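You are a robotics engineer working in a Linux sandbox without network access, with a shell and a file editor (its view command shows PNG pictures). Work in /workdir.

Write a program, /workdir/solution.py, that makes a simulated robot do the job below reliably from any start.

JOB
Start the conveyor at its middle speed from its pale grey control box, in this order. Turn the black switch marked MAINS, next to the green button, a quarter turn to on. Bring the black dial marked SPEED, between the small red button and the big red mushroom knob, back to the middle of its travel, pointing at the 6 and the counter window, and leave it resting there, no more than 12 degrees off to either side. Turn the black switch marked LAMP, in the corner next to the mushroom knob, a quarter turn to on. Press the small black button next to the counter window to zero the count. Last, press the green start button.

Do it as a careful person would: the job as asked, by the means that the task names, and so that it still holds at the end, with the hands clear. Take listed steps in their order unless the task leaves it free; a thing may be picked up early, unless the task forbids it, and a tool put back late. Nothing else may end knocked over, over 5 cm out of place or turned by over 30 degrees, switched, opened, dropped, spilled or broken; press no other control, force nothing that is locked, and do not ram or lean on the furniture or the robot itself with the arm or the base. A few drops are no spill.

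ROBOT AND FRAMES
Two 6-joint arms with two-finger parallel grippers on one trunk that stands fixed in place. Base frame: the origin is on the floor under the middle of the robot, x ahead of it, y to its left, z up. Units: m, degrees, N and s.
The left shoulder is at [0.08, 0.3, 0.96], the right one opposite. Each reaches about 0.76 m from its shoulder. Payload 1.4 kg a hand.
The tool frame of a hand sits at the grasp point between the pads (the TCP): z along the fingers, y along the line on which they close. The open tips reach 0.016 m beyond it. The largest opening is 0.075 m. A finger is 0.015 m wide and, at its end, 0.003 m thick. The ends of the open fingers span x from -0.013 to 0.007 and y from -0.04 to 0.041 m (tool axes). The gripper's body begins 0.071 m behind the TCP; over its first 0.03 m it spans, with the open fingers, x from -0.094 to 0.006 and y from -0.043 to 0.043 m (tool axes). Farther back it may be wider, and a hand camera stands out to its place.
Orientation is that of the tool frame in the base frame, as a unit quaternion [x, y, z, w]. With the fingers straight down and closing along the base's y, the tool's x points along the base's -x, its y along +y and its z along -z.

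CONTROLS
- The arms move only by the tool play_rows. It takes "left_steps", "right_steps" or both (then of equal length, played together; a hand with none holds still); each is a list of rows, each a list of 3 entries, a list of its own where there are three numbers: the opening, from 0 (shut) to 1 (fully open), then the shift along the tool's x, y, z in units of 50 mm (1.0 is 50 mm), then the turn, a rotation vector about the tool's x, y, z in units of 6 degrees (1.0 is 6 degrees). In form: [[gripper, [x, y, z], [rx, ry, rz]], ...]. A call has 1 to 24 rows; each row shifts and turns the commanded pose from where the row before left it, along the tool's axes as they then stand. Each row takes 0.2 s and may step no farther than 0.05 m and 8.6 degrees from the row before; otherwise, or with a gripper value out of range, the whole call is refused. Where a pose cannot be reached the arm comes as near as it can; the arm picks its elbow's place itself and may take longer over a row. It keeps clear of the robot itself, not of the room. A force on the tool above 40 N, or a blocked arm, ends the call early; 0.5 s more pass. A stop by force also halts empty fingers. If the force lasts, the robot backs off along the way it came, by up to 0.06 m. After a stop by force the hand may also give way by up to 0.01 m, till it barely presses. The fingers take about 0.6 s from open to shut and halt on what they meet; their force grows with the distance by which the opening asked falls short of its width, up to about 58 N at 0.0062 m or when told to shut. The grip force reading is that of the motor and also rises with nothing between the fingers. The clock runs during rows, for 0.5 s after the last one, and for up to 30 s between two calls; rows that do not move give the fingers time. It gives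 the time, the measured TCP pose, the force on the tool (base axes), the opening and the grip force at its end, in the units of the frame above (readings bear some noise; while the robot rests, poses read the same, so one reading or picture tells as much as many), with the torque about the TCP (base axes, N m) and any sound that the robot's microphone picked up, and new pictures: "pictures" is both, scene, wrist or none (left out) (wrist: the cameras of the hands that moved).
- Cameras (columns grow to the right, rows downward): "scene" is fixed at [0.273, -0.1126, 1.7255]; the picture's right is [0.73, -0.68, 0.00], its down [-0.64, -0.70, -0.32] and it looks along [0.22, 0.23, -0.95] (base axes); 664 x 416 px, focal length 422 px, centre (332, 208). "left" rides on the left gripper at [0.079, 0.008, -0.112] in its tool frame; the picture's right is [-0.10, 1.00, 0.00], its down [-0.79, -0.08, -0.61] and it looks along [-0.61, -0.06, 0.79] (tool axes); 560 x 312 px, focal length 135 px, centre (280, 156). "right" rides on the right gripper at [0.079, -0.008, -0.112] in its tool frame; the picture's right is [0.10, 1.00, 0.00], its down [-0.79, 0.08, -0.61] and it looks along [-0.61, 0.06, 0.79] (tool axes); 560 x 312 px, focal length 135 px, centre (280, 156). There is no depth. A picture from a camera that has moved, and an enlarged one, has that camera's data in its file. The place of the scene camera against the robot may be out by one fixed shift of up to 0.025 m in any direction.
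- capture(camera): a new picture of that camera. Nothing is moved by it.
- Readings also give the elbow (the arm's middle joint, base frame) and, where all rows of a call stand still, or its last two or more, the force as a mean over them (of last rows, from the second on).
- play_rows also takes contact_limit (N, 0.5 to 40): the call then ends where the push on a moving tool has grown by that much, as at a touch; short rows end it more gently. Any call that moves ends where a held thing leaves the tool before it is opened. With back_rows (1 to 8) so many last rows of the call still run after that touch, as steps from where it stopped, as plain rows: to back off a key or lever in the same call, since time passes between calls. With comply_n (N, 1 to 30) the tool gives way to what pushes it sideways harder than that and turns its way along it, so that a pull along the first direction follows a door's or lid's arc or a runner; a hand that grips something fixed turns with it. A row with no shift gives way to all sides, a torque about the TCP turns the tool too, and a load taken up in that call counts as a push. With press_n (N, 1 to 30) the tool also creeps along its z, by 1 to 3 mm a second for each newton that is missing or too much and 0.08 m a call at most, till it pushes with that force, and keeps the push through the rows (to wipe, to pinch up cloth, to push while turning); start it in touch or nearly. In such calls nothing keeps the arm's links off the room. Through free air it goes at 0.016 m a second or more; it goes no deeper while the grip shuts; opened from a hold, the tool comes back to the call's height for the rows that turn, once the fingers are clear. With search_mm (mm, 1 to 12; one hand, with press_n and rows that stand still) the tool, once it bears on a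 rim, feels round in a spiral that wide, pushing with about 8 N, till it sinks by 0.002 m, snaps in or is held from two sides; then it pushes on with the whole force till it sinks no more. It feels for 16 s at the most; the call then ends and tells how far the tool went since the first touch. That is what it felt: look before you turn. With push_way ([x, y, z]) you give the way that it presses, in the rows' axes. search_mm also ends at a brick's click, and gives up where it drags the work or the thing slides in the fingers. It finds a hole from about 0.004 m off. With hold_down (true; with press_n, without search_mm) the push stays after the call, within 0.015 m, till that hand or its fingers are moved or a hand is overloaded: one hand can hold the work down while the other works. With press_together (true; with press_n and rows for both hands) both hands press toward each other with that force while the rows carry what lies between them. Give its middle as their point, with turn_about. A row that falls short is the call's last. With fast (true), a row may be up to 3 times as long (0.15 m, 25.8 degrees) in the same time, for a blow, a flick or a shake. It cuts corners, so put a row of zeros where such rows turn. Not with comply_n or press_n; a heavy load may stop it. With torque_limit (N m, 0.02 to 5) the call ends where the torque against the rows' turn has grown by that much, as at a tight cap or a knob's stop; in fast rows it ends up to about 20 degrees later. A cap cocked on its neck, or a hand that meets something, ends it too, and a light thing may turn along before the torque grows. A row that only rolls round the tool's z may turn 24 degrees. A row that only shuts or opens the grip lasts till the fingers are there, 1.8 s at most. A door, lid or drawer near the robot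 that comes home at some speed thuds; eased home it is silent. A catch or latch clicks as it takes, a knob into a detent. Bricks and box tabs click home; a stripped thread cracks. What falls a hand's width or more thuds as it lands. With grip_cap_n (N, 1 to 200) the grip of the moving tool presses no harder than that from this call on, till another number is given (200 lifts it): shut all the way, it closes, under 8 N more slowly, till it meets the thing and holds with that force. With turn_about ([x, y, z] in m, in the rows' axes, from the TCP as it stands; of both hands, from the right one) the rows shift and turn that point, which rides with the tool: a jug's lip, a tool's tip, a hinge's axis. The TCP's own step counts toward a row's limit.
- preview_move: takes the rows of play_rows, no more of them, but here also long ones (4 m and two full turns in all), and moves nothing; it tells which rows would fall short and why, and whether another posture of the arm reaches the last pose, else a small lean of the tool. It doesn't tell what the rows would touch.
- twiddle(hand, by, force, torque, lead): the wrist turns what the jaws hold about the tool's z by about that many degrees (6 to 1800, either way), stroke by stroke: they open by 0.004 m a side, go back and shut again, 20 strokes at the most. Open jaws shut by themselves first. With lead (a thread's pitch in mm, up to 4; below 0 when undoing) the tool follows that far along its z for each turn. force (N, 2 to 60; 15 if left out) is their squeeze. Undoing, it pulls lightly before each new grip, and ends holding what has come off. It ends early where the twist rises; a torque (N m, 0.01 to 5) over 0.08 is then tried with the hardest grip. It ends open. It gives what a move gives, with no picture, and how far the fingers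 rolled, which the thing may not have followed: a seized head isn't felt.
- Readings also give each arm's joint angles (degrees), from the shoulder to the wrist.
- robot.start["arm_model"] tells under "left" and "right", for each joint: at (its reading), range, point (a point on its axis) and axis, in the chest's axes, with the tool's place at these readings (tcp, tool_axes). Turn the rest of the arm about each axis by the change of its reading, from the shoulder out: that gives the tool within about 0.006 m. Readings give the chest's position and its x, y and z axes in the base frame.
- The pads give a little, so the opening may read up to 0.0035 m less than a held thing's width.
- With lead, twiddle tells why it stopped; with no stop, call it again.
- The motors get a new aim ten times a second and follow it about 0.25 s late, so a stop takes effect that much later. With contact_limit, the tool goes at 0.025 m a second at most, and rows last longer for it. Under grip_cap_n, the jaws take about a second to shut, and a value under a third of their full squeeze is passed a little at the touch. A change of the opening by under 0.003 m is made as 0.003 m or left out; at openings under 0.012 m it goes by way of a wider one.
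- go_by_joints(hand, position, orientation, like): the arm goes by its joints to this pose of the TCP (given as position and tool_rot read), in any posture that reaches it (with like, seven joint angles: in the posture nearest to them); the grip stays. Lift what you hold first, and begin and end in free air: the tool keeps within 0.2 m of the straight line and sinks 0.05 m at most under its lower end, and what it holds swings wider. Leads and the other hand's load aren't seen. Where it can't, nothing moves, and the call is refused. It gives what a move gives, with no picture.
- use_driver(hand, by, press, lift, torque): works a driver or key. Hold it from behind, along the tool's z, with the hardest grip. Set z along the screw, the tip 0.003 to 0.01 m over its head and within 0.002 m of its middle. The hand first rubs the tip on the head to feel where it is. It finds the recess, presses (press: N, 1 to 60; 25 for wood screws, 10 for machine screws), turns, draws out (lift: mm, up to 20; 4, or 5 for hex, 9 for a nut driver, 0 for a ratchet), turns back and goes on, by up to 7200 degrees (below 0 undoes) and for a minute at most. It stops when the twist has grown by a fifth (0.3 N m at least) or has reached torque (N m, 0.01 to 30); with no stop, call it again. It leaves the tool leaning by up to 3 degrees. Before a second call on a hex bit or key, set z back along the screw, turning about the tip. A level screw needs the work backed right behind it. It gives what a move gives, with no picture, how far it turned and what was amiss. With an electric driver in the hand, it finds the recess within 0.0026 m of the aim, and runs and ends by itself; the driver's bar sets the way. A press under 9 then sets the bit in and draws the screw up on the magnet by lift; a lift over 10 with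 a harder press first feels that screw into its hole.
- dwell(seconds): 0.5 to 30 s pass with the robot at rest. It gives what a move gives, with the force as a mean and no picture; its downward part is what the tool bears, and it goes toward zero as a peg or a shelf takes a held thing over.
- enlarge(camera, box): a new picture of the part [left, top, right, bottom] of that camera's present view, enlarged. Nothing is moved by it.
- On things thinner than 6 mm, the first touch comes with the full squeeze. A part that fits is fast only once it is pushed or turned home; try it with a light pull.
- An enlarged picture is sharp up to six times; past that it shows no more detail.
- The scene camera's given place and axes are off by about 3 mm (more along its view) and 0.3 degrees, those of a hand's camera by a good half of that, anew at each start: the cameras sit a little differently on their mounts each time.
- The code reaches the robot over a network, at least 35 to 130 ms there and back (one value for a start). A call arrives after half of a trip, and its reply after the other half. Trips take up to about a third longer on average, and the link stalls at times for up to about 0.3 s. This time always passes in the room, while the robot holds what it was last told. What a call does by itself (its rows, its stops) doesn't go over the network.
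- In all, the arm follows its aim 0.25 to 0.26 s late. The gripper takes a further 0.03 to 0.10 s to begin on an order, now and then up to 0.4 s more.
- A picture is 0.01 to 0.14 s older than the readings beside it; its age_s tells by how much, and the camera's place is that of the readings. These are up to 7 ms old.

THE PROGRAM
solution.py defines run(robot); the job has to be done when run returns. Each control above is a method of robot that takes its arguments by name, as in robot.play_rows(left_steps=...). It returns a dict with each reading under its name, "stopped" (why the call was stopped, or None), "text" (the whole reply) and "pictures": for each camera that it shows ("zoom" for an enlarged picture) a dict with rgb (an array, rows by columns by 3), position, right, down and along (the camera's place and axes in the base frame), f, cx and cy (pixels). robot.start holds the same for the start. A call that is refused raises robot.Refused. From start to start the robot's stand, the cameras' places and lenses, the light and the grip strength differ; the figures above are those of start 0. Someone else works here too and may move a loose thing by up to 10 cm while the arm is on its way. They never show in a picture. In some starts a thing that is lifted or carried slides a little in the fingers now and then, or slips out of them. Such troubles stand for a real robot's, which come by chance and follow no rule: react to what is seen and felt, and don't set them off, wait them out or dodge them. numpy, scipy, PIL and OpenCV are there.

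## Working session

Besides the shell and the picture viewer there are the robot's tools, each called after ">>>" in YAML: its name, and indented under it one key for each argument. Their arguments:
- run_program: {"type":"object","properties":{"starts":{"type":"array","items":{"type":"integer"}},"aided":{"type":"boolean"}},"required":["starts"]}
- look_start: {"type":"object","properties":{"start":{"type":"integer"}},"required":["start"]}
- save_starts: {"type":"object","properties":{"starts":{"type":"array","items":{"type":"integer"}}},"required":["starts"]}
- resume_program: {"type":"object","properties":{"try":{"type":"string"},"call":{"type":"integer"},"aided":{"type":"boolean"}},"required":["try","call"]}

Start 0 reads:
time: 0.0
left_position: [0.3977, 0.2977, 0.8861]
left_tool_rot: [0.004, 1.0, -0.003, 0.002]
left_ft_force: [-0.2, 0.2, 0.0]
left_ft_torque: [0.01, 0.01, 0.02]
left_gripper_width: 0.0751
left_finger_force: 0.0
left_joint angles: [0.2, 26.6, 0.0, 93.1, 60.1, 89.7, -0.3]
left_elbow: [0.198, 0.2991, 1.1961]
right_position: [0.3998, -0.3028, 0.885]
right_tool_rot: [0.0, 1.0, -0.003, 0.005]
right_ft_force: [-0.4, 0.3, 0.4]
right_ft_torque: [-0.02, 0.01, 0.01]
right_gripper_width: 0.0751
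right_finger_force: 0.1
right_joint angles: [-0.3, 26.7, 0.0, 93.2, 59.5, 90.3, -0.3]
right_elbow: [0.1989, -0.3008, 1.196]
chest position: [-0.0001, 0.0001, 0.9601]
chest axes: [[1.0, 0.0, 0.0], [0.0, 1.0, 0.0], [0.0, 0.0, 1.0]]
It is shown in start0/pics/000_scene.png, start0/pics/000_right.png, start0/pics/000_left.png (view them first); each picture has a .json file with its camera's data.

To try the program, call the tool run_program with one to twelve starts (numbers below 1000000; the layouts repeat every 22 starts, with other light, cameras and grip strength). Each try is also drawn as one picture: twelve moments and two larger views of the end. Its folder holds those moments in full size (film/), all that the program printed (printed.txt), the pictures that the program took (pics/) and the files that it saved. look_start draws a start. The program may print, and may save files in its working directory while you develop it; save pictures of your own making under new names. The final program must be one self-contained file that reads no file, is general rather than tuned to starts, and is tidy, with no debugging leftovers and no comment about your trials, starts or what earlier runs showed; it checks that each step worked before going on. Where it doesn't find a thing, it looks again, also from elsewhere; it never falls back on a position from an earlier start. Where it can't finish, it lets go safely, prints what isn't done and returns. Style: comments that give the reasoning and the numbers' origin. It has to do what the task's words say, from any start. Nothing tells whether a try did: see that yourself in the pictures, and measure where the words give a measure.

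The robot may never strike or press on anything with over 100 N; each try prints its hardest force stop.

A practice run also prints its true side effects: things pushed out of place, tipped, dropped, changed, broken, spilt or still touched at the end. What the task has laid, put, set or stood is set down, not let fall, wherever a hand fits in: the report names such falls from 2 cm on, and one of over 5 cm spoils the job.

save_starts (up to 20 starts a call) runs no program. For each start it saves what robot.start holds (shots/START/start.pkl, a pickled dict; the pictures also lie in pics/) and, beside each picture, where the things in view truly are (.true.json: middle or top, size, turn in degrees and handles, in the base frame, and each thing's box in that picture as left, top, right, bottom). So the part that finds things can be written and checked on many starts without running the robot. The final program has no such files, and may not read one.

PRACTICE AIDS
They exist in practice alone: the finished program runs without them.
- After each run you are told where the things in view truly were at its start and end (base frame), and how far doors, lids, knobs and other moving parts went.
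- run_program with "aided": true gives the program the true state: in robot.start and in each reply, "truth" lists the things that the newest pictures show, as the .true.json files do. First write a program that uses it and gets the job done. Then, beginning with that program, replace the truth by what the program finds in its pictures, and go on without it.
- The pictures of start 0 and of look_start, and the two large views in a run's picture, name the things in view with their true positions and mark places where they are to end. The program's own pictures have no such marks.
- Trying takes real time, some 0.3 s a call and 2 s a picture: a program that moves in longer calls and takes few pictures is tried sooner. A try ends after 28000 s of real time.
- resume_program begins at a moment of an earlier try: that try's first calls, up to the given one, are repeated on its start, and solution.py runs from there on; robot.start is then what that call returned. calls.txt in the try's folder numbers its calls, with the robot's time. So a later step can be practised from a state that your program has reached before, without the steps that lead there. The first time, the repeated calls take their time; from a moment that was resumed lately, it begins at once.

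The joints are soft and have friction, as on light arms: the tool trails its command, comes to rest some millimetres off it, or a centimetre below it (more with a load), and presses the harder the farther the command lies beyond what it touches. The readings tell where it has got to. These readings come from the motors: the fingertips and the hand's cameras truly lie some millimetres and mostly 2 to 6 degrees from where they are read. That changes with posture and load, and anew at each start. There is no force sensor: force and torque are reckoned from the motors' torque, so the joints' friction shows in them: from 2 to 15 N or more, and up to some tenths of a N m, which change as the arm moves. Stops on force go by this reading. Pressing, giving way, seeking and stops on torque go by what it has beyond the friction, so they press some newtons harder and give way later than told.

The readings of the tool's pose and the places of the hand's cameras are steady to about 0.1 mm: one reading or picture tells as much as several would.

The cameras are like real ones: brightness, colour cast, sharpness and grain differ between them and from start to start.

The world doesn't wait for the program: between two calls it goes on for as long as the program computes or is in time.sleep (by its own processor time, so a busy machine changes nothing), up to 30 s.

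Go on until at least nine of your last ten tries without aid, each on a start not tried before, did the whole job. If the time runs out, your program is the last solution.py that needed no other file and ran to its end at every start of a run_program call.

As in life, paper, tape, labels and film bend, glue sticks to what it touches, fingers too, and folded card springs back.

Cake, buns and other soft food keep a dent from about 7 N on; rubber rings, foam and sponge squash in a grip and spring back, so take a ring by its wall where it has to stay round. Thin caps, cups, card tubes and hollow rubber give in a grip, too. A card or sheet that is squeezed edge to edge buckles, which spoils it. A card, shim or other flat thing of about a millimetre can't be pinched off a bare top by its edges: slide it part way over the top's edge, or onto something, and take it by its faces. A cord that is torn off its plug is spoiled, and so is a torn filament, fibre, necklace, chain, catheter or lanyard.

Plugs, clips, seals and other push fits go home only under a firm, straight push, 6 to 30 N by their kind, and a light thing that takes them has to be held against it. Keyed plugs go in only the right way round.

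```bash
cd /workdir; ls -laR . | head -50; cat start0/pics/*.json; nproc; python3 -c "import numpy, scipy, cv2, PIL; print(numpy.__version__, scipy.__version__, cv2.__version__, PIL.__version__)"; python3 --version
```

```text
.:
total 16
drwxr-xr-x  4 agent agent 4096 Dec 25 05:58 .
drwxr-xr-x 22 root  root  4096 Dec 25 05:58 ..
drwxr-xr-x  2 agent agent 4096 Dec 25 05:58 pics
drwxr-xr-x  3 agent agent 4096 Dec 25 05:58 start0

./pics:
total 8
drwxr-xr-x 2 agent agent 4096 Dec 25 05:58 .
drwxr-xr-x 4 agent agent 4096 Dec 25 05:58 ..

./start0:
total 12
drwxr-xr-x 3 agent agent 4096 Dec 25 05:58 .
drwxr-xr-x 4 agent agent 4096 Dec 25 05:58 ..
drwxr-xr-x 2 agent agent 4096 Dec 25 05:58 pics

./start0/pics:
total 964
drwxr-xr-x 2 agent agent   4096 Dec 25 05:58 .
drwxr-xr-x 3 agent agent   4096 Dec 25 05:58 ..
-rw-r--r-- 1 agent agent    195 Jan  1  1970 000_left.json
-rw-r--r-- 1 agent agent 266130 Jan  1  1970 000_left.png
-rw-r--r-- 1 agent agent    198 Jan  1  1970 000_right.json
-rw-r--r-- 1 agent agent 237075 Jan  1  1970 000_right.png
-rw-r--r-- 1 agent agent    197 Jan  1  1970 000_scene.json
-rw-r--r-- 1 agent agent 461129 Jan  1  1970 000_scene.png
{"position": [0.318, 0.306, 0.9991], "right": [0.1092, 0.994, -0.0043], "down": [0.7848, -0.0836, 0.6141], "along": [0.61, -0.0704, -0.7892], "f": 135.1, "cx": 280.0, "cy": 156.0, "age_s": 0.017}{"position": [0.3199, -0.3103, 0.997], "right": [-0.0964, 0.9953, -0.006], "down": [0.7808, 0.0794, 0.6196], "along": [0.6172, 0.0551, -0.7849], "f": 135.1, "cx": 280.0, "cy": 156.0, "age_s": 0.027}{"position": [0.273, -0.1126, 1.7255], "right": [0.7334, -0.6798, 0.0], "down": [-0.6449, -0.6957, -0.3164], "along": [0.2151, 0.232, -0.9486], "f": 422.4, "cx": 332.0, "cy": 208.0, "age_s": 0.058}2
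2.3.5 1.16.1 4.12.0 12.3.0
Python 3.13.15
```

View /workdir/start0/pics/000_scene.png

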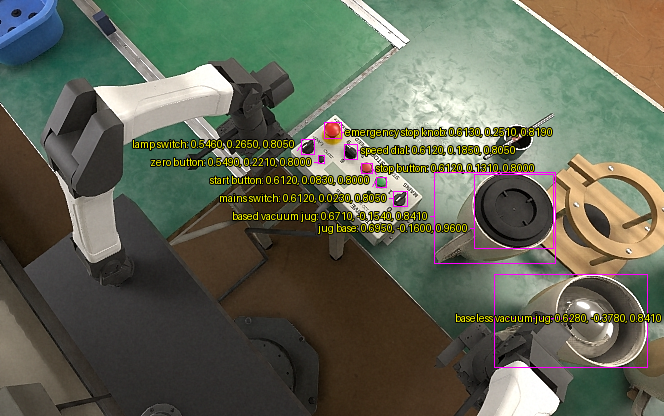

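View /workdir/start0/pics/000_right.png

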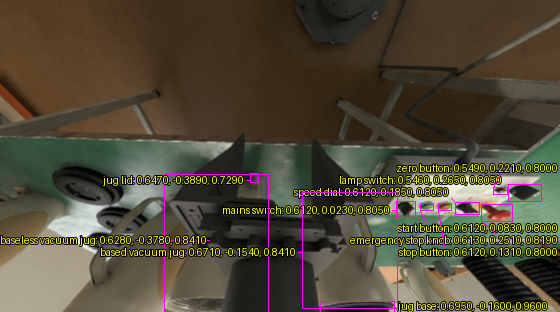

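View /workdir/start0/pics/000_left.png

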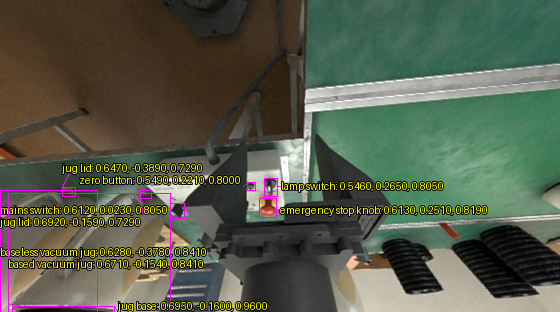

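>>> save_starts:
  starts: [0,1,2,3,4,5,6,7,8,9,10,11,12,13,14,15,16,17,18,19]

```text
shots/0: start.pkl, pics/000_scene.true.json, pics/000_right.true.json, pics/000_left.true.json
shots/1: start.pkl, pics/000_scene.true.json, pics/000_right.true.json, pics/000_left.true.json
shots/2: start.pkl, pics/000_scene.true.json, pics/000_right.true.json, pics/000_left.true.json
shots/3: start.pkl, pics/000_scene.true.json, pics/000_right.true.json, pics/000_left.true.json
shots/4: start.pkl, pics/000_scene.true.json, pics/000_right.true.json, pics/000_left.true.json
shots/5: start.pkl, pics/000_scene.true.json, pics/000_right.true.json, pics/000_left.true.json
shots/6: start.pkl, pics/000_scene.true.json, pics/000_right.true.json, pics/000_left.true.json
shots/7: start.pkl, pics/000_scene.true.json, pics/000_right.true.json, pics/000_left.true.json
shots/8: start.pkl, pics/000_scene.true.json, pics/000_right.true.json, pics/000_left.true.json
shots/9: start.pkl, pics/000_scene.true.json, pics/000_right.true.json, pics/000_left.true.json
shots/10: start.pkl, pics/000_scene.true.json, pics/000_right.true.json, pics/000_left.true.json
shots/11: start.pkl, pics/000_scene.true.json, pics/000_right.true.json, pics/000_left.true.json
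shots/12: start.pkl, pics/000_scene.true.json, pics/000_right.true.json, pics/000_left.true.json
shots/13: start.pkl, pics/000_scene.true.json, pics/000_right.true.json, pics/000_left.true.json
shots/14: start.pkl, pics/000_scene.true.json, pics/000_right.true.json, pics/000_left.true.json
shots/15: start.pkl, pics/000_scene.true.json, pics/000_right.true.json, pics/000_left.true.json
shots/16: start.pkl, pics/000_scene.true.json, pics/000_right.true.json, pics/000_left.true.json
shots/17: start.pkl, pics/000_scene.true.json, pics/000_right.true.json, pics/000_left.true.json
shots/18: start.pkl, pics/000_scene.true.json, pics/000_right.true.json, pics/000_left.true.json
shots/19: start.pkl, pics/000_scene.true.json, pics/000_right.true.json, pics/000_left.true.json
```

>>> save_starts:
  starts: [20,21,22,23,24,25,26,27,28,29,30,31,32,33,34,35,36,37,38,39]

```text
shots/20: start.pkl, pics/000_scene.true.json, pics/000_right.true.json, pics/000_left.true.json
shots/21: start.pkl, pics/000_scene.true.json, pics/000_right.true.json, pics/000_left.true.json
shots/22: start.pkl, pics/000_scene.true.json, pics/000_right.true.json, pics/000_left.true.json
shots/23: start.pkl, pics/000_scene.true.json, pics/000_right.true.json, pics/000_left.true.json
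shots/24: start.pkl, pics/000_scene.true.json, pics/000_right.true.json, pics/000_left.true.json
shots/25: start.pkl, pics/000_scene.true.json, pics/000_right.true.json, pics/000_left.true.json
shots/26: start.pkl, pics/000_scene.true.json, pics/000_right.true.json, pics/000_left.true.json
shots/27: start.pkl, pics/000_scene.true.json, pics/000_right.true.json, pics/000_left.true.json
shots/28: start.pkl, pics/000_scene.true.json, pics/000_right.true.json, pics/000_left.true.json
shots/29: start.pkl, pics/000_scene.true.json, pics/000_right.true.json, pics/000_left.true.json
shots/30: start.pkl, pics/000_scene.true.json, pics/000_right.true.json, pics/000_left.true.json
shots/31: start.pkl, pics/000_scene.true.json, pics/000_right.true.json, pics/000_left.true.json
shots/32: start.pkl, pics/000_scene.true.json, pics/000_right.true.json, pics/000_left.true.json
shots/33: start.pkl, pics/000_scene.true.json, pics/000_right.true.json, pics/000_left.true.json
shots/34: start.pkl, pics/000_scene.true.json, pics/000_right.true.json, pics/000_left.true.json
shots/35: start.pkl, pics/000_scene.true.json, pics/000_right.true.json, pics/000_left.true.json
shots/36: start.pkl, pics/000_scene.true.json, pics/000_right.true.json, pics/000_left.true.json
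shots/37: start.pkl, pics/000_scene.true.json, pics/000_right.true.json, pics/000_left.true.json
shots/38: start.pkl, pics/000_scene.true.json, pics/000_right.true.json, pics/000_left.true.json
shots/39: start.pkl, pics/000_scene.true.json, pics/000_right.true.json, pics/000_left.true.json
```

```bash
cd /workdir; ls shots/0 shots/0/pics; cat shots/0/pics/000_scene.true.json; python3 -c "
import pickle
d=pickle.load(open('shots/0/start.pkl','rb'))
for k,v in d.items():
    if k=='pictures':
        for c,p in v.items(): print(c,{a:(b if a!='rgb' else b.shape) for a,b in p.items()})
    else: print(k,repr(v))
"
```

```text
shots/0:
pics
start.pkl

shots/0/pics:
000_left.json
000_left.png
000_left.true.json
000_right.json
000_right.png
000_right.true.json
000_scene.json
000_scene.png
000_scene.true.json
{"time_s": 0.0, "things": [{"name": "mains switch", "centre": [0.612, 0.023, 0.805], "handles": [[0.612, 0.023, 0.812]], "moves": "turns", "axis": [0.0, 0.0, -1.0], "pivot": [0.612, 0.023, 0.795], "now": 0.0, "shut_open": [0.0, 90.0], "box": [393, 191, 407, 206]}, {"name": "speed dial", "centre": [0.612, 0.185, 0.805], "handles": [[0.612, 0.185, 0.812]], "moves": "turns", "axis": [0.0, 0.0, -1.0], "pivot": [0.612, 0.185, 0.795], "now": 90.0, "shut_open": [-110.0, 110.0], "box": [344, 144, 357, 159]}, {"name": "lamp switch", "centre": [0.546, 0.265, 0.805], "handles": [[0.546, 0.265, 0.812]], "moves": "turns", "axis": [0.0, 0.0, -1.0], "pivot": [0.546, 0.265, 0.795], "now": 0.0, "shut_open": [0.0, 90.0], "box": [301, 139, 314, 154]}, {"name": "zero button", "centre": [0.549, 0.221, 0.8], "handles": [[0.549, 0.221, 0.805]], "moves": "slides", "axis": [0.0, 0.0, -1.0], "now": -0.0, "shut_open": [0.0, 0.004], "box": [318, 155, 324, 163]}, {"name": "start button", "centre": [0.612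, 0.083, 0.8], "handles": [[0.612, 0.083, 0.805]], "moves": "slides", "axis": [0.0, 0.0, -1.0], "now": -0.0, "shut_open": [0.0, 0.004], "box": [376, 177, 386, 187]}, {"name": "emergency stop knob", "centre": [0.613, 0.251, 0.819], "handles": [[0.613, 0.251, 0.825]], "moves": "slides", "axis": [0.0, 0.0, -1.0], "now": 0.0, "shut_open": [0.0, 0.008], "box": [324, 122, 341, 138]}, {"name": "baseless vacuum jug", "centre": [0.628, -0.378, 0.841], "size": [0.205, 0.155, 0.242], "yaw": 150.0, "tilt": 0, "foot_top_z": [0.72, 0.962], "handles": [[0.547, -0.33, 0.827]], "box": [494, 274, 647, 367]}, {"name": "stop button", "centre": [0.612, 0.131, 0.8], "handles": [[0.612, 0.131, 0.805]], "moves": "slides", "axis": [0.0, 0.0, -1.0], "now": -0.0, "shut_open": [0.0, 0.004], "box": [361, 163, 372, 173]}, {"name": "jug lid", "centre": [0.647, -0.389, 0.729], "handles": [[0.591, -0.356, 0.722]], "moves": "turns", "axis": [0.5, 0.87, 0.0], "pivot": [0.607, -0.365, 0.725], "now": 0.0, "shut_open": [0.0, 70.0]}, {"name": "based vacuum jug", "centre": [0.671, -0.154, 0.841], "size": [0.205, 0.155, 0.242], "yaw": 165.0, "tilt": 0, "foot_top_z": [0.72, 0.962], "handles": [[0.58, -0.129, 0.827]], "box": [434, 172, 555, 263]}, {"name": "jug base", "centre": [0.695, -0.16, 0.96], "size": [0.144, 0.144, 0.028], "yaw": 165.0, "tilt": 0, "foot_top_z": [0.946, 0.974], "handles": [[0.683, -0.206, 0.971], [0.707, -0.114, 0.971]], "box": [474, 174, 553, 248]}, {"name": "jug lid", "centre": [0.692, -0.159, 0.729], "handles": [[0.629, -0.142, 0.721]], "moves": "turns", "axis": [0.26, 0.97, 0.0], "pivot": [0.647, -0.147, 0.725], "now": 0.0, "shut_open": [0.0, 70.0]}]}stopped None
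text 'time: 0.0\nleft_position: [0.3977, 0.2977, 0.8861]\nleft_tool_rot: [0.004, 1.0, -0.003, 0.002]\nleft_ft_force: [-0.2, 0.2, 0.0]\nleft_ft_torque: [0.01, 0.01, 0.02]\nleft_gripper_width: 0.0751\nleft_finger_force: 0.0\nleft_joint angles: [0.2, 26.6, 0.0, 93.1, 60.1, 89.7, -0.3]\nleft_elbow: [0.198, 0.2991, 1.1961]\nright_position: [0.3998, -0.3028, 0.885]\nright_tool_rot: [0.0, 1.0, -0.003, 0.005]\nright_ft_force: [-0.4, 0.3, 0.4]\nright_ft_torque: [-0.02, 0.01, 0.01]\nright_gripper_width: 0.0751\nright_finger_force: 0.1\nright_joint angles: [-0.3, 26.7, 0.0, 93.2, 59.5, 90.3, -0.3]\nright_elbow: [0.1989, -0.3008, 1.196]\nchest position: [-0.0001, 0.0001, 0.9601]\nchest axes: [[1.0, 0.0, 0.0], [0.0, 1.0, 0.0], [0.0, 0.0, 1.0]]'
time 0.0
left_position [0.3977, 0.2977, 0.8861]
left_tool_rot [0.004, 1.0, -0.003, 0.002]
left_ft_force [-0.2, 0.2, 0.0]
left_ft_torque [0.01, 0.01, 0.02]
left_gripper_width 0.0751
left_finger_force 0.0
left_joint angles [0.2, 26.6, 0.0, 93.1, 60.1, 89.7, -0.3]
left_elbow [0.198, 0.2991, 1.1961]
right_position [0.3998, -0.3028, 0.885]
right_tool_rot [0.0, 1.0, -0.003, 0.005]
right_ft_force [-0.4, 0.3, 0.4]
right_ft_torque [-0.02, 0.01, 0.01]
right_gripper_width 0.0751
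right_finger_force 0.1
right_joint angles [-0.3, 26.7, 0.0, 93.2, 59.5, 90.3, -0.3]
right_elbow [0.1989, -0.3008, 1.196]
chest position [-0.0001, 0.0001, 0.9601]
chest axes [[1.0, 0.0, 0.0], [0.0, 1.0, 0.0], [0.0, 0.0, 1.0]]
scene {'position': array([ 0.273 , -0.1126,  1.7255]), 'right': array([ 0.7334, -0.6798,  0.    ]), 'down': array([-0.6449, -0.6957, -0.3164]), 'along': array([ 0.2151,  0.232 , -0.9486]), 'f': 422.4, 'cx': 332.0, 'cy': 208.0, 'age_s': 0.058, 'rgb': (416, 664, 3)}
right {'position': array([ 0.3199, -0.3103,  0.997 ]), 'right': array([-0.0964,  0.9953, -0.006 ]), 'down': array([0.7808, 0.0794, 0.6196]), 'along': array([ 0.6172,  0.0551, -0.7849]), 'f': 135.1, 'cx': 280.0, 'cy': 156.0, 'age_s': 0.027, 'rgb': (312, 560, 3)}
left {'position': array([0.318 , 0.306 , 0.9991]), 'right': array([ 0.1092,  0.994 , -0.0043]), 'down': array([ 0.7848, -0.0836,  0.6141]), 'along': array([ 0.61  , -0.0704, -0.7892]), 'f': 135.1, 'cx': 280.0, 'cy': 156.0, 'age_s': 0.017, 'rgb': (312, 560, 3)}
arm_model {'left': {'at': [0.25, 26.63, 0.0, 93.13, 60.08, 89.69, -0.3], 'range': [[-148.0, 173.0], [-88.0, 118.0], [0.0, 0.0], [2.0, 175.0], [-88.0, 88.0], [2.0, 178.0], [-118.0, 118.0]], 'point': [[0.06, 0.3, -0.0409], [0.08, 0.2999, 0.0], [0.08, 0.2999, 0.0], [0.1983, 0.2994, 0.236], [0.4408, 0.2983, 0.1665], [0.4805, 0.2982, 0.0926], [0.4411, 0.2982, 0.0572]], 'axis': [[0.0, 0.0, -1.0], [0.0043, 1.0, 0.0], [0.0, 0.0, 0.0], [0.0043, 1.0, 0.0], [0.0043, 1.0, 0.0], [1.0, -0.0043, 0.003], [-0.0029, 0.0054, 1.0]], 'slides': [False, False, False, False, False, False, False], 'tcp': [0.3975, 0.2979, -0.0739], 'tool_axes': [[-1.0, 0.0095, -0.003], [0.0095, 0.9999, -0.0054], [0.0029, -0.0054, -1.0]]}, 'right': {'at': [-0.27, 26.71, 0.0, 93.2, 59.47, 90.32, -0.32], 'range': [[-148.0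, 173.0], [-88.0, 118.0], [0.0, 0.0], [2.0, 175.0], [-88.0, 88.0], [2.0, 178.0], [-118.0, 118.0]], 'point': [[0.06, -0.3, -0.0409], [0.08, -0.3001, 0.0], [0.08, -0.3001, 0.0], [0.1986, -0.3006, 0.2358], [0.4409, -0.3018, 0.1657], [0.4812, -0.302, 0.0921], [0.4421, -0.302, 0.0564]], 'axis': [[0.0, 0.0, 1.0], [0.0047, 1.0, 0.0], [0.0, 0.0, 0.0], [0.0047, 1.0, 0.0], [0.0047, 1.0, 0.0], [-0.9999, 0.0047, -0.0109], [0.0109, -0.0056, -0.9999]], 'slides': [False, False, False, False, False, False, False], 'tcp': [0.3996, -0.3028, -0.075], 'tool_axes': [[-0.9999, -0.0009, -0.0109], [-0.0008, 1.0, -0.0056], [0.0109, -0.0056, -0.9999]]}}
```

```bash
cd /workdir; mkdir -p dev view; cat > dev/sheet.py <<'E'
import pickle,numpy as np,cv2
from PIL import Image
for g in range(0,24,6):
    ims=[]
    for s in range(g,g+6):
        d=pickle.load(open(f'shots/{s}/start.pkl','rb'))
        im=np.array(d['pictures']['scene']['rgb']).copy()
        cv2.putText(im,str(s),(5,25),0,0.9,(255,255,0),2)
        ims.append(im)
    Image.fromarray(np.vstack([np.hstack(ims[i:i+2]) for i in (0,2,4)])).save(f'view/sheet{g}.png')
E
python3 dev/sheet.py
```

```text
(no output)
```

View /workdir/view/sheet0.png

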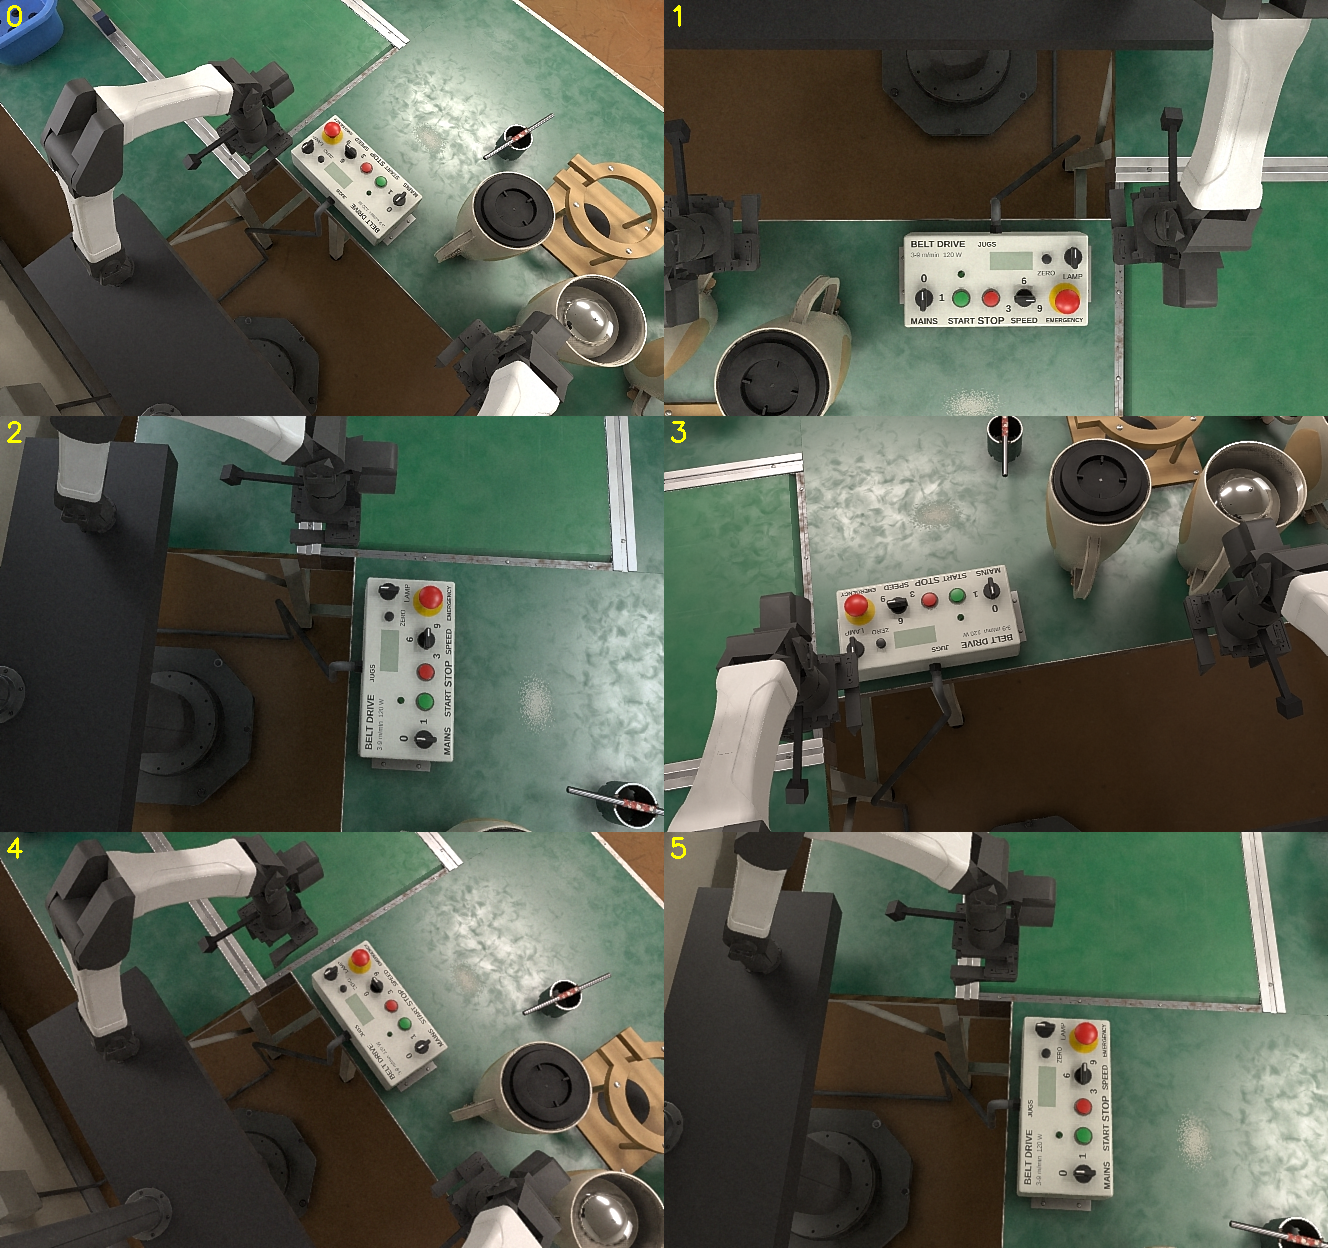

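View /workdir/view/sheet6.png

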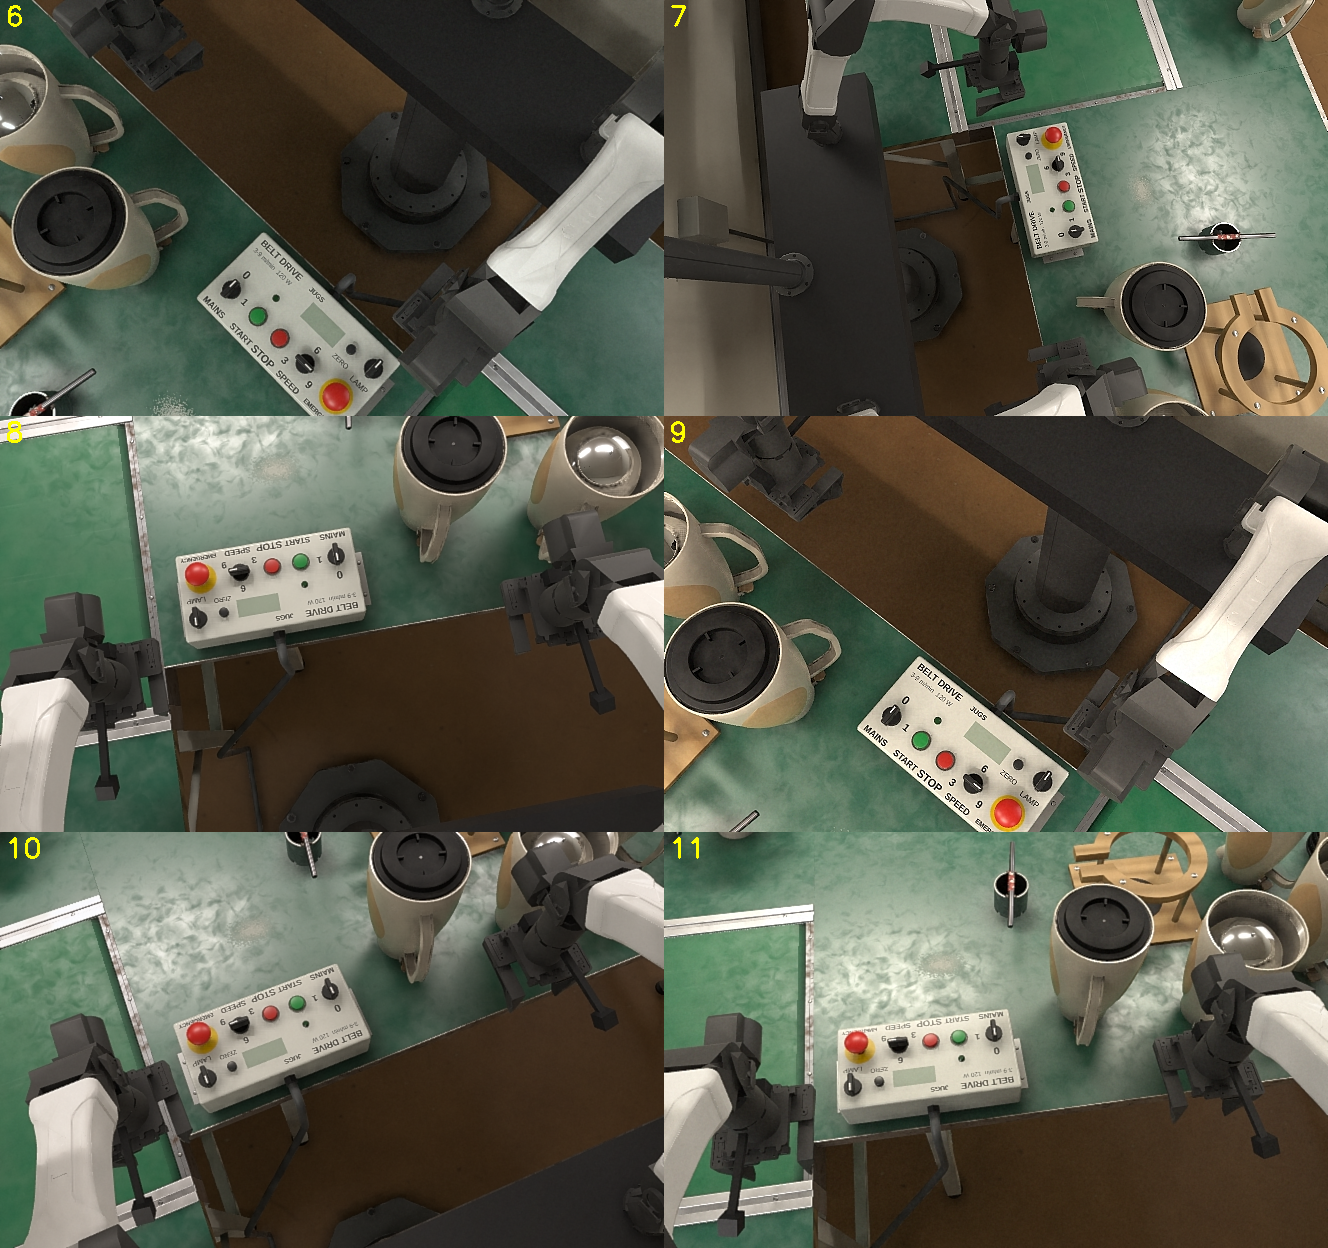

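```bash
cd /workdir; cat > dev/tr.py <<'E'
import pickle,numpy as np,json
for s in range(40):
    d=pickle.load(open(f'shots/{s}/start.pkl','rb'))
    T={}
    for c in ('left','right','scene'):
        for t in json.load(open(f'shots/{s}/pics/000_{c}.true.json'))['things']: T[t['name']]=t
    sc=[t['name'] for t in json.load(open(f'shots/{s}/pics/000_scene.true.json'))['things'] if 'box' in t]
    p=d['pictures']['scene']
    def g(n): return T[n]['centre'] if n in T else None
    m,e=g('mains switch'),g('emergency stop knob')
    yaw=np.degrees(np.arctan2(e[1]-m[1],e[0]-m[0])) if m and e else None
    print(s,'M',m,'L',g('lamp switch'),'yaw %.1f'%yaw,'dial',T['speed dial']['now'],T['mains switch']['now'],T['lamp switch']['now'],'cam',p['position'],p['f'],p['rgb'].shape[:2],d['pictures']['left']['f'],len(sc),[(n[:6],T[n]['centre'][:2]) for n in T if 'vacuum' in n])
E
python3 dev/tr.py
```

```text
0 M [0.612, 0.023, 0.805] L [0.546, 0.265, 0.805] yaw 89.7 dial 90.0 0.0 0.0 cam [ 0.273  -0.1126  1.7255] 422.4 (416, 664) 135.1 10 [('basele', [0.628, -0.378]), ('based ', [0.671, -0.154])]
1 M [0.562, -0.027, 0.805] L [0.496, 0.215, 0.805] yaw 89.5 dial 90.0 0.0 0.0 cam [0.3945 0.0683 1.7299] 571.5 (416, 664) 135.1 12 [('basele', [0.578, -0.428]), ('based ', [0.621, -0.204])]
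2 M [0.612, -0.027, 0.805] L [0.546, 0.215, 0.805] yaw 89.5 dial 90.0 0.0 0.0 cam [ 0.4744 -0.0587  1.739 ] 571.5 (416, 664) 135.1 9 [('basele', [0.628, -0.428]), ('based ', [0.671, -0.204])]
3 M [0.612, 0.023, 0.805] L [0.546, 0.265, 0.805] yaw 89.7 dial 90.0 0.0 0.0 cam [0.2396 0.0742 1.7183] 571.5 (416, 664) 135.1 11 [('basele', [0.628, -0.378]), ('based ', [0.671, -0.154])]
4 M [0.562, -0.027, 0.805] L [0.496, 0.215, 0.805] yaw 89.5 dial 90.0 0.0 0.0 cam [ 0.2889 -0.0952  1.7195] 448.1 (416, 664) 135.1 10 [('basele', [0.578, -0.428]), ('based ', [0.621, -0.204])]
5 M [0.612, -0.027, 0.805] L [0.546, 0.215, 0.805] yaw 89.5 dial 90.0 0.0 0.0 cam [ 0.4773 -0.1457  1.7231] 571.5 (416, 664) 135.1 8 [('basele', [0.628, -0.428]), ('based ', [0.671, -0.204])]
6 M [0.612, 0.023, 0.805] L [0.546, 0.265, 0.805] yaw 89.7 dial 90.0 0.0 0.0 cam [0.5969 0.2414 1.7018] 571.5 (416, 664) 135.1 12 [('basele', [0.628, -0.378]), ('based ', [0.671, -0.154])]
7 M [0.562, -0.027, 0.805] L [0.496, 0.215, 0.805] yaw 89.5 dial 90.0 0.0 0.0 cam [ 0.3545 -0.1458  1.7181] 406.7 (416, 664) 135.1 10 [('basele', [0.578, -0.428]), ('based ', [0.621, -0.204])]
8 M [0.612, -0.027, 0.805] L [0.546, 0.215, 0.805] yaw 89.5 dial 90.0 0.0 0.0 cam [0.3332 0.0355 1.7296] 571.5 (416, 664) 135.1 12 [('basele', [0.628, -0.428]), ('based ', [0.671, -0.204])]
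9 M [0.612, 0.023, 0.805] L [0.546, 0.265, 0.805] yaw 89.7 dial 90.0 0.0 0.0 cam [0.6356 0.25   1.6899] 571.5 (416, 664) 135.1 12 [('basele', [0.628, -0.378]), ('based ', [0.671, -0.154])]
10 M [0.562, -0.027, 0.805] L [0.496, 0.215, 0.805] yaw 89.5 dial 90.0 0.0 0.0 cam [0.1957 0.1214 1.6929] 571.5 (416, 664) 135.1 11 [('basele', [0.578, -0.428]), ('based ', [0.621, -0.204])]
11 M [0.612, -0.027, 0.805] L [0.546, 0.215, 0.805] yaw 89.5 dial 90.0 0.0 0.0 cam [0.1598 0.0419 1.676 ] 571.5 (416, 664) 135.1 10 [('basele', [0.628, -0.428]), ('based ', [0.671, -0.204])]
12 M [0.612, -0.027, 0.805] L [0.546, 0.215, 0.805] yaw 89.5 dial 90.0 0.0 0.0 cam [0.1846 0.0071 1.6883] 571.5 (416, 664) 135.1 10 [('basele', [0.628, -0.428]), ('based ', [0.671, -0.204])]
13 M [0.612, -0.027, 0.805] L [0.546, 0.215, 0.805] yaw 89.5 dial 90.0 0.0 0.0 cam [0.3134 0.0322 1.7261] 571.5 (416, 664) 135.1 12 [('basele', [0.628, -0.428]), ('based ', [0.671, -0.204])]
14 M [0.612, -0.027, 0.805] L [0.546, 0.215, 0.805] yaw 89.5 dial 90.0 0.0 0.0 cam [ 0.2377 -0.0717  1.7052] 571.5 (416, 664) 135.1 10 [('basele', [0.628, -0.428]), ('based ', [0.671, -0.204])]
15 M [0.612, -0.027, 0.805] L [0.546, 0.215, 0.805] yaw 89.5 dial 90.0 0.0 0.0 cam [0.4102 0.1201 1.727 ] 571.5 (416, 664) 135.1 12 [('basele', [0.628, -0.428]), ('based ', [0.671, -0.204])]
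16 M [0.612, -0.027, 0.805] L [0.546, 0.215, 0.805] yaw 89.5 dial 90.0 0.0 0.0 cam [0.5713 0.0428 1.729 ] 571.5 (416, 664) 135.1 10 [('basele', [0.628, -0.428]), ('based ', [0.671, -0.204])]
17 M [0.612, -0.027, 0.805] L [0.546, 0.215, 0.805] yaw 89.5 dial 90.0 0.0 0.0 cam [0.7408 0.0842 1.6787] 571.5 (416, 664) 135.1 12 [('basele', [0.628, -0.428]), ('based ', [0.671, -0.204])]
18 M [0.612, -0.027, 0.805] L [0.546, 0.215, 0.805] yaw 89.5 dial 90.0 0.0 0.0 cam [ 0.2654 -0.0298  1.7146] 571.5 (416, 664) 135.1 10 [('basele', [0.628, -0.428]), ('based ', [0.671, -0.204])]
19 M [0.612, -0.027, 0.805] L [0.546, 0.215, 0.805] yaw 89.5 dial 90.0 0.0 0.0 cam [0.3238 0.0194 1.7264] 571.5 (416, 664) 135.1 11 [('basele', [0.628, -0.428]), ('based ', [0.671, -0.204])]
20 M [0.612, -0.027, 0.805] L [0.546, 0.215, 0.805] yaw 89.5 dial 90.0 0.0 0.0 cam [0.6879 0.0365 1.7026] 571.5 (416, 664) 135.1 11 [('basele', [0.628, -0.428]), ('based ', [0.671, -0.204])]
21 M [0.612, -0.027, 0.805] L [0.546, 0.215, 0.805] yaw 89.5 dial 90.0 0.0 0.0 cam [ 0.3126 -0.138   1.7125] 414.6 (416, 664) 135.1 10 [('basele', [0.628, -0.428]), ('based ', [0.671, -0.204])]
22 M [0.612, 0.023, 0.805] L [0.546, 0.265, 0.805] yaw 89.7 dial 90.0 0.0 0.0 cam [0.4094 0.1889 1.7278] 571.5 (416, 664) 135.1 12 [('basele', [0.628, -0.378]), ('based ', [0.671, -0.154])]
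23 M [0.562, -0.027, 0.805] L [0.496, 0.215, 0.805] yaw 89.5 dial 90.0 0.0 0.0 cam [0.3759 0.1616 1.7166] 568.8 (416, 664) 135.1 12 [('basele', [0.578, -0.428]), ('based ', [0.621, -0.204])]
24 M [0.612, -0.027, 0.805] L [0.546, 0.215, 0.805] yaw 89.5 dial 90.0 0.0 0.0 cam [ 0.3089 -0.0112  1.7242] 571.5 (416, 664) 135.1 11 [('basele', [0.628, -0.428]), ('based ', [0.671, -0.204])]
25 M [0.612, 0.023, 0.805] L [0.546, 0.265, 0.805] yaw 89.7 dial 90.0 0.0 0.0 cam [0.3239 0.034  1.7413] 571.5 (416, 664) 135.1 11 [('basele', [0.628, -0.378]), ('based ', [0.671, -0.154])]
26 M [0.562, -0.027, 0.805] L [0.496, 0.215, 0.805] yaw 89.5 dial 90.0 0.0 0.0 cam [ 0.2122 -0.0795  1.705 ] 571.5 (416, 664) 135.1 10 [('basele', [0.578, -0.428]), ('based ', [0.621, -0.204])]
27 M [0.612, -0.027, 0.805] L [0.546, 0.215, 0.805] yaw 89.5 dial 90.0 0.0 0.0 cam [0.5808 0.1661 1.7091] 571.5 (416, 664) 135.1 12 [('basele', [0.628, -0.428]), ('based ', [0.671, -0.204])]
28 M [0.612, 0.023, 0.805] L [0.546, 0.265, 0.805] yaw 89.7 dial 90.0 0.0 0.0 cam [ 0.2542 -0.2031  1.6964] 571.5 (416, 664) 135.1 10 [('basele', [0.628, -0.378]), ('based ', [0.671, -0.154])]
29 M [0.562, -0.027, 0.805] L [0.496, 0.215, 0.805] yaw 89.5 dial 90.0 0.0 0.0 cam [ 0.5321 -0.1011  1.7181] 571.5 (416, 664) 135.1 7 [('basele', [0.578, -0.428]), ('based ', [0.621, -0.204])]
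30 M [0.612, -0.027, 0.805] L [0.546, 0.215, 0.805] yaw 89.5 dial 90.0 0.0 0.0 cam [0.3287 0.0957 1.7235] 570.2 (416, 664) 135.1 12 [('basele', [0.628, -0.428]), ('based ', [0.671, -0.204])]
31 M [0.612, 0.023, 0.805] L [0.546, 0.265, 0.805] yaw 89.7 dial 90.0 0.0 0.0 cam [ 0.1528 -0.0169  1.6904] 571.5 (416, 664) 135.1 10 [('basele', [0.628, -0.378]), ('based ', [0.671, -0.154])]
32 M [0.562, -0.027, 0.805] L [0.496, 0.215, 0.805] yaw 89.5 dial 90.0 0.0 0.0 cam [0.279  0.0055 1.7228] 571.5 (416, 664) 135.1 10 [('basele', [0.578, -0.428]), ('based ', [0.621, -0.204])]
33 M [0.612, -0.027, 0.805] L [0.546, 0.215, 0.805] yaw 89.5 dial 90.0 0.0 0.0 cam [0.2758 0.0619 1.7129] 571.5 (416, 664) 135.1 12 [('basele', [0.628, -0.428]), ('based ', [0.671, -0.204])]
34 M [0.612, -0.027, 0.805] L [0.546, 0.215, 0.805] yaw 89.5 dial 90.0 0.0 0.0 cam [ 0.489  -0.172   1.7212] 571.5 (416, 664) 135.1 7 [('basele', [0.628, -0.428]), ('based ', [0.671, -0.204])]
35 M [0.612, -0.027, 0.805] L [0.546, 0.215, 0.805] yaw 89.5 dial 90.0 0.0 0.0 cam [ 0.4665 -0.2399  1.7017] 571.5 (416, 664) 135.1 9 [('basele', [0.628, -0.428]), ('based ', [0.671, -0.204])]
36 M [0.612, -0.027, 0.805] L [0.546, 0.215, 0.805] yaw 89.5 dial 90.0 0.0 0.0 cam [0.434  0.1166 1.7298] 571.5 (416, 664) 135.1 9 [('basele', [0.628, -0.428]), ('based ', [0.671, -0.204])]
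37 M [0.612, -0.027, 0.805] L [0.546, 0.215, 0.805] yaw 89.5 dial 90.0 0.0 0.0 cam [ 0.5848 -0.2201  1.6919] 571.5 (416, 664) 135.1 7 [('basele', [0.628, -0.428]), ('based ', [0.671, -0.204])]
38 M [0.612, -0.027, 0.805] L [0.546, 0.215, 0.805] yaw 89.5 dial 90.0 0.0 0.0 cam [0.3139 0.0141 1.7236] 571.5 (416, 664) 135.1 11 [('basele', [0.628, -0.428]), ('based ', [0.671, -0.204])]
39 M [0.612, -0.027, 0.805] L [0.546, 0.215, 0.805] yaw 89.5 dial 90.0 0.0 0.0 cam [0.2859 0.1205 1.7106] 571.5 (416, 664) 135.1 12 [('basele', [0.628, -0.428]), ('based ', [0.671, -0.204])]
```

```bash
cd /workdir; cat > solution.py <<'E'
import numpy as np, pickle
def proj(p,X):
    d=np.array(X)-p['position']
    z=d@p['along']
    return p['cx']+p['f']*(d@p['right'])/z, p['cy']+p['f']*(d@p['down'])/z
def run(robot):
    T={t['name']:t for t in robot.start['truth']} if isinstance(robot.start['truth'],list) else None
    print(robot.start['truth'])
    p=robot.start['pictures']['scene']
    for n in ['mains switch','speed dial','lamp switch']:
        u,v=proj(p,T[n]['centre'])
        r=robot.enlarge(camera='scene',box=[int(u-55),int(v-35),int(u+55),int(v+35)])
        print({k:(v if k!='rgb' else v.shape) for k,v in r['pictures']['zoom'].items()})
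        print(r['text'])
    u,v=proj(p,T['stop button']['centre'])
    r=robot.enlarge(camera='scene',box=[int(u-120),int(v-90),int(u+120),int(v+60)])
    print({k:(v if k!='rgb' else v.shape) for k,v in r['pictures']['zoom'].items()})
    r=robot.enlarge(camera='left',box=[200,100,360,260])
    print({k:(v if k!='rgb' else v.shape) for k,v in r['pictures']['zoom'].items()})
    r=robot.play_rows(left_steps=[[1,[0,0,-0.5],[0,0,0]]]*2+[[1,[-0.5,-0.5,0],[0,0,0]]]*7,pictures='both')
    print(r['text'])
    print({k:v for k,v in r.items() if k not in('pictures','text','truth')})
    r=robot.enlarge(camera='left',box=[140,60,420,260])
    r=robot.play_rows(left_steps=[[0,[0,0,0],[0,0,0]]]*1,pictures='both')
    print(r['text'])
    r=robot.enlarge(camera='left',box=[200,100,360,260])
E
```

```text
(no output)
```

>>> run_program:
  starts: [1]
  aided: true

```text
start 1: the program ran to its end; ended at 4 s after 9 calls; force stops 0; side effects: none; picture: runs/003_start1/film.png
truly, at the start (base frame, m): mains switch middle [0.562, -0.027, 0.805], turned to 0.0 degrees (shut 0.0, open 90.0); speed dial middle [0.562, 0.135, 0.805], turned to 90.0 degrees (shut -110.0, open 110.0); lamp switch middle [0.496, 0.215, 0.805], turned to 0.0 degrees (shut 0.0, open 90.0); zero button middle [0.499, 0.171, 0.8], slid to -0.0 (shut 0.0, open 0.004); start button middle [0.562, 0.033, 0.8], slid to -0.0 (shut 0.0, open 0.004); emergency stop knob middle [0.564, 0.201, 0.819], slid to 0.0 (shut 0.0, open 0.008); baseless vacuum jug middle [0.578, -0.428, 0.841], turned 150.0 degrees; based vacuum jug middle [0.621, -0.204, 0.841], turned 165.0 degrees; jug base middle [0.645, -0.21, 0.96], turned 165.0 degrees; jug lid middle [0.597, -0.439, 0.729], turned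 to 0.0 degrees (shut 0.0, open 70.0); stop button middle [0.562, 0.081, 0.8], slid to -0.0 (shut 0.0, open 0.004); jug lid middle [0.642, -0.209, 0.729], turned to 0.0 degrees (shut 0.0, open 70.0)
truly, at the end (base frame, m): mains switch middle [0.562, -0.027, 0.805], turned to 0.0 degrees (shut 0.0, open 90.0); speed dial middle [0.562, 0.135, 0.805], turned to 90.0 degrees (shut -110.0, open 110.0); lamp switch middle [0.496, 0.215, 0.805], turned to 0.0 degrees (shut 0.0, open 90.0); zero button middle [0.499, 0.171, 0.8], slid to -0.0 (shut 0.0, open 0.004); start button middle [0.562, 0.033, 0.8], slid to -0.0 (shut 0.0, open 0.004); emergency stop knob middle [0.564, 0.201, 0.819], slid to 0.0 (shut 0.0, open 0.008); stop button middle [0.562, 0.081, 0.8], slid to -0.0 (shut 0.0, open 0.004); baseless vacuum jug middle [0.578, -0.428, 0.841], turned 150.0 degrees; based vacuum jug middle [0.621, -0.204, 0.841], turned 165.0 degrees; jug base middle [0.645, -0.21, 0.96], turned 165.0 degrees; jug lid middle [0.597, -0.439, 0.729], turned to 0.0 degrees (shut 0.0, open 70.0); jug lid middle [0.642, -0.209, 0.729], turned to 0.0 degrees (shut 0.0, open 70.0)
truly, parts that move: mains switch turns from 0 (shut) to 90 (open) degrees: 0 at the start, 0 to 0 on the way, 0 at the end; speed dial turns from -110 (shut) to 110 (open) degrees: 90 at the start, 90 to 90 on the way, 90 at the end; lamp switch turns from 0 (shut) to 90 (open) degrees: 0 at the start, 0 to 0 on the way, 0 at the end; zero button slides from 0 (shut) to 4 (open) mm: -0 at the start, -0 to -0 on the way, -0 at the end; start button slides from 0 (shut) to 4 (open) mm: -0 at the start, -0 to -0 on the way, -0 at the end; emergency stop knob slides from 0 (shut) to 8 (open) mm: 0 at the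 start, 0 to 0 on the way, 0 at the end; jug lid turns from 0 (shut) to 70 (open) degrees: 0 at the start, 0 to 0 on the way, 0 at the end; stop button slides from 0 (shut) to 4 (open) mm: -0 at the start, -0 to -0 on the way, -0 at the end
131]
left hand out of reach, approached as far as the arm can: row 6 (row 6: joint 4 at its end (1 is at the shoulder); short by 0.025 m and 0.0 degrees)
right_position: [0.3983, -0.2971, 0.8847]
right_tool_rot: [-0.004, 1.0, 0.004, 0.004]
right_ft_force: [0.5, 0.4, -0.4]
right_ft_torque: [0.02, -0.01, 0.01]
right_gripper_width: 0.0749
right_finger_force: 0.0
right_joint angles: [0.3, 26.6, 0.0, 93.4, 59.5, 89.6, -0.2]
right_elbow: [0.198, -0.299, 1.196]
left joints allow a turn about the tool's z of: [130.0, -110.0]
chest position: [-0.0001, -0.0, 0.9599]
chest axes: [[1.0, -0.0001, 0.0], [0.0001, 1.0, 0.0], [0.0, 0.0, 1.0]]
{'stopped': None, 'time': 2.5, 'left_position': [0.4773, 0.2186, 0.9438], 'left_tool_rot': [0.003, 1.0, -0.005, 0.001], 'left_ft_force': [4.0, 1.4, 2.7], 'left_ft_torque': [-0.03, 0.05, -0.06], 'left_gripper_width': 0.0749, 'left_finger_force': 0.1, 'left_joint angles': [9.8, 49.6, 0.0, 41.9, 88.3, 89.4, 9.6], 'left_elbow': [0.278, 0.2619, 1.131], 'left hand out of reach, approached as far as the arm can': 'row 6 (row 6: joint 4 at its end (1 is at the shoulder); short by 0.025 m and 0.0 degrees)', 'right_position': [0.3983, -0.2971, 0.8847], 'right_tool_rot': [-0.004, 1.0, 0.004, 0.004], 'right_ft_force': [0.5, 0.4, -0.4], 'right_ft_torque': [0.02, -0.01, 0.01], 'right_gripper_width': 0.0749, 'right_finger_force': 0.0, 'right_joint angles': [0.3, 26.6, 0.0, 93.4, 59.5, 89.6, -0.2], 'right_elbow': [0.198, -0.299, 1.196], "left joints allow a turn about the tool's z of": [130.0, -110.0], 'chest position': [-0.0001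, -0.0, 0.9599], 'chest axes': [[1.0, -0.0001, 0.0], [0.0001, 1.0, 0.0], [0.0, 0.0, 1.0]]}
time: 3.8
left_position: [0.4753, 0.219, 0.9401]
left_tool_rot: [0.002, 1.0, -0.004, -0.005]
left_ft_force: [-1.0, 0.1, 0.4]
left_mean force: [2.71, -0.49, 1.14]
left_ft_torque: [0.0, 0.01, -0.02]
left_gripper_width: 0.0
left_finger_force: 35.8
left_joint angles: [9.8, 49.7, 0.0, 43.0, 87.9, 89.4, 9.6]
left_elbow: [0.278, 0.2619, 1.131]
right_position: [0.3983, -0.2971, 0.8847]
right_tool_rot: [-0.004, 1.0, 0.004, 0.004]
right_ft_force: [-0.3, 0.3, 0.0]
right_mean force: [-0.02, 0.19, 0.17]
right_ft_torque: [0.0, -0.02, 0.02]
right_gripper_width: 0.0749
right_finger_force: 0.2
right_joint angles: [0.3, 26.6, 0.0, 93.4, 59.5, 89.6, -0.2]
right_elbow: [0.198, -0.299, 1.196]
left joints allow a turn about the tool's z of: [130.0, -110.0]
chest position: [-0.0001, -0.0, 0.9599]
chest axes: [[1.0, 0.0, 0.0], [0.0, 1.0, 0.0], [0.0, 0.0, 1.0]]
```

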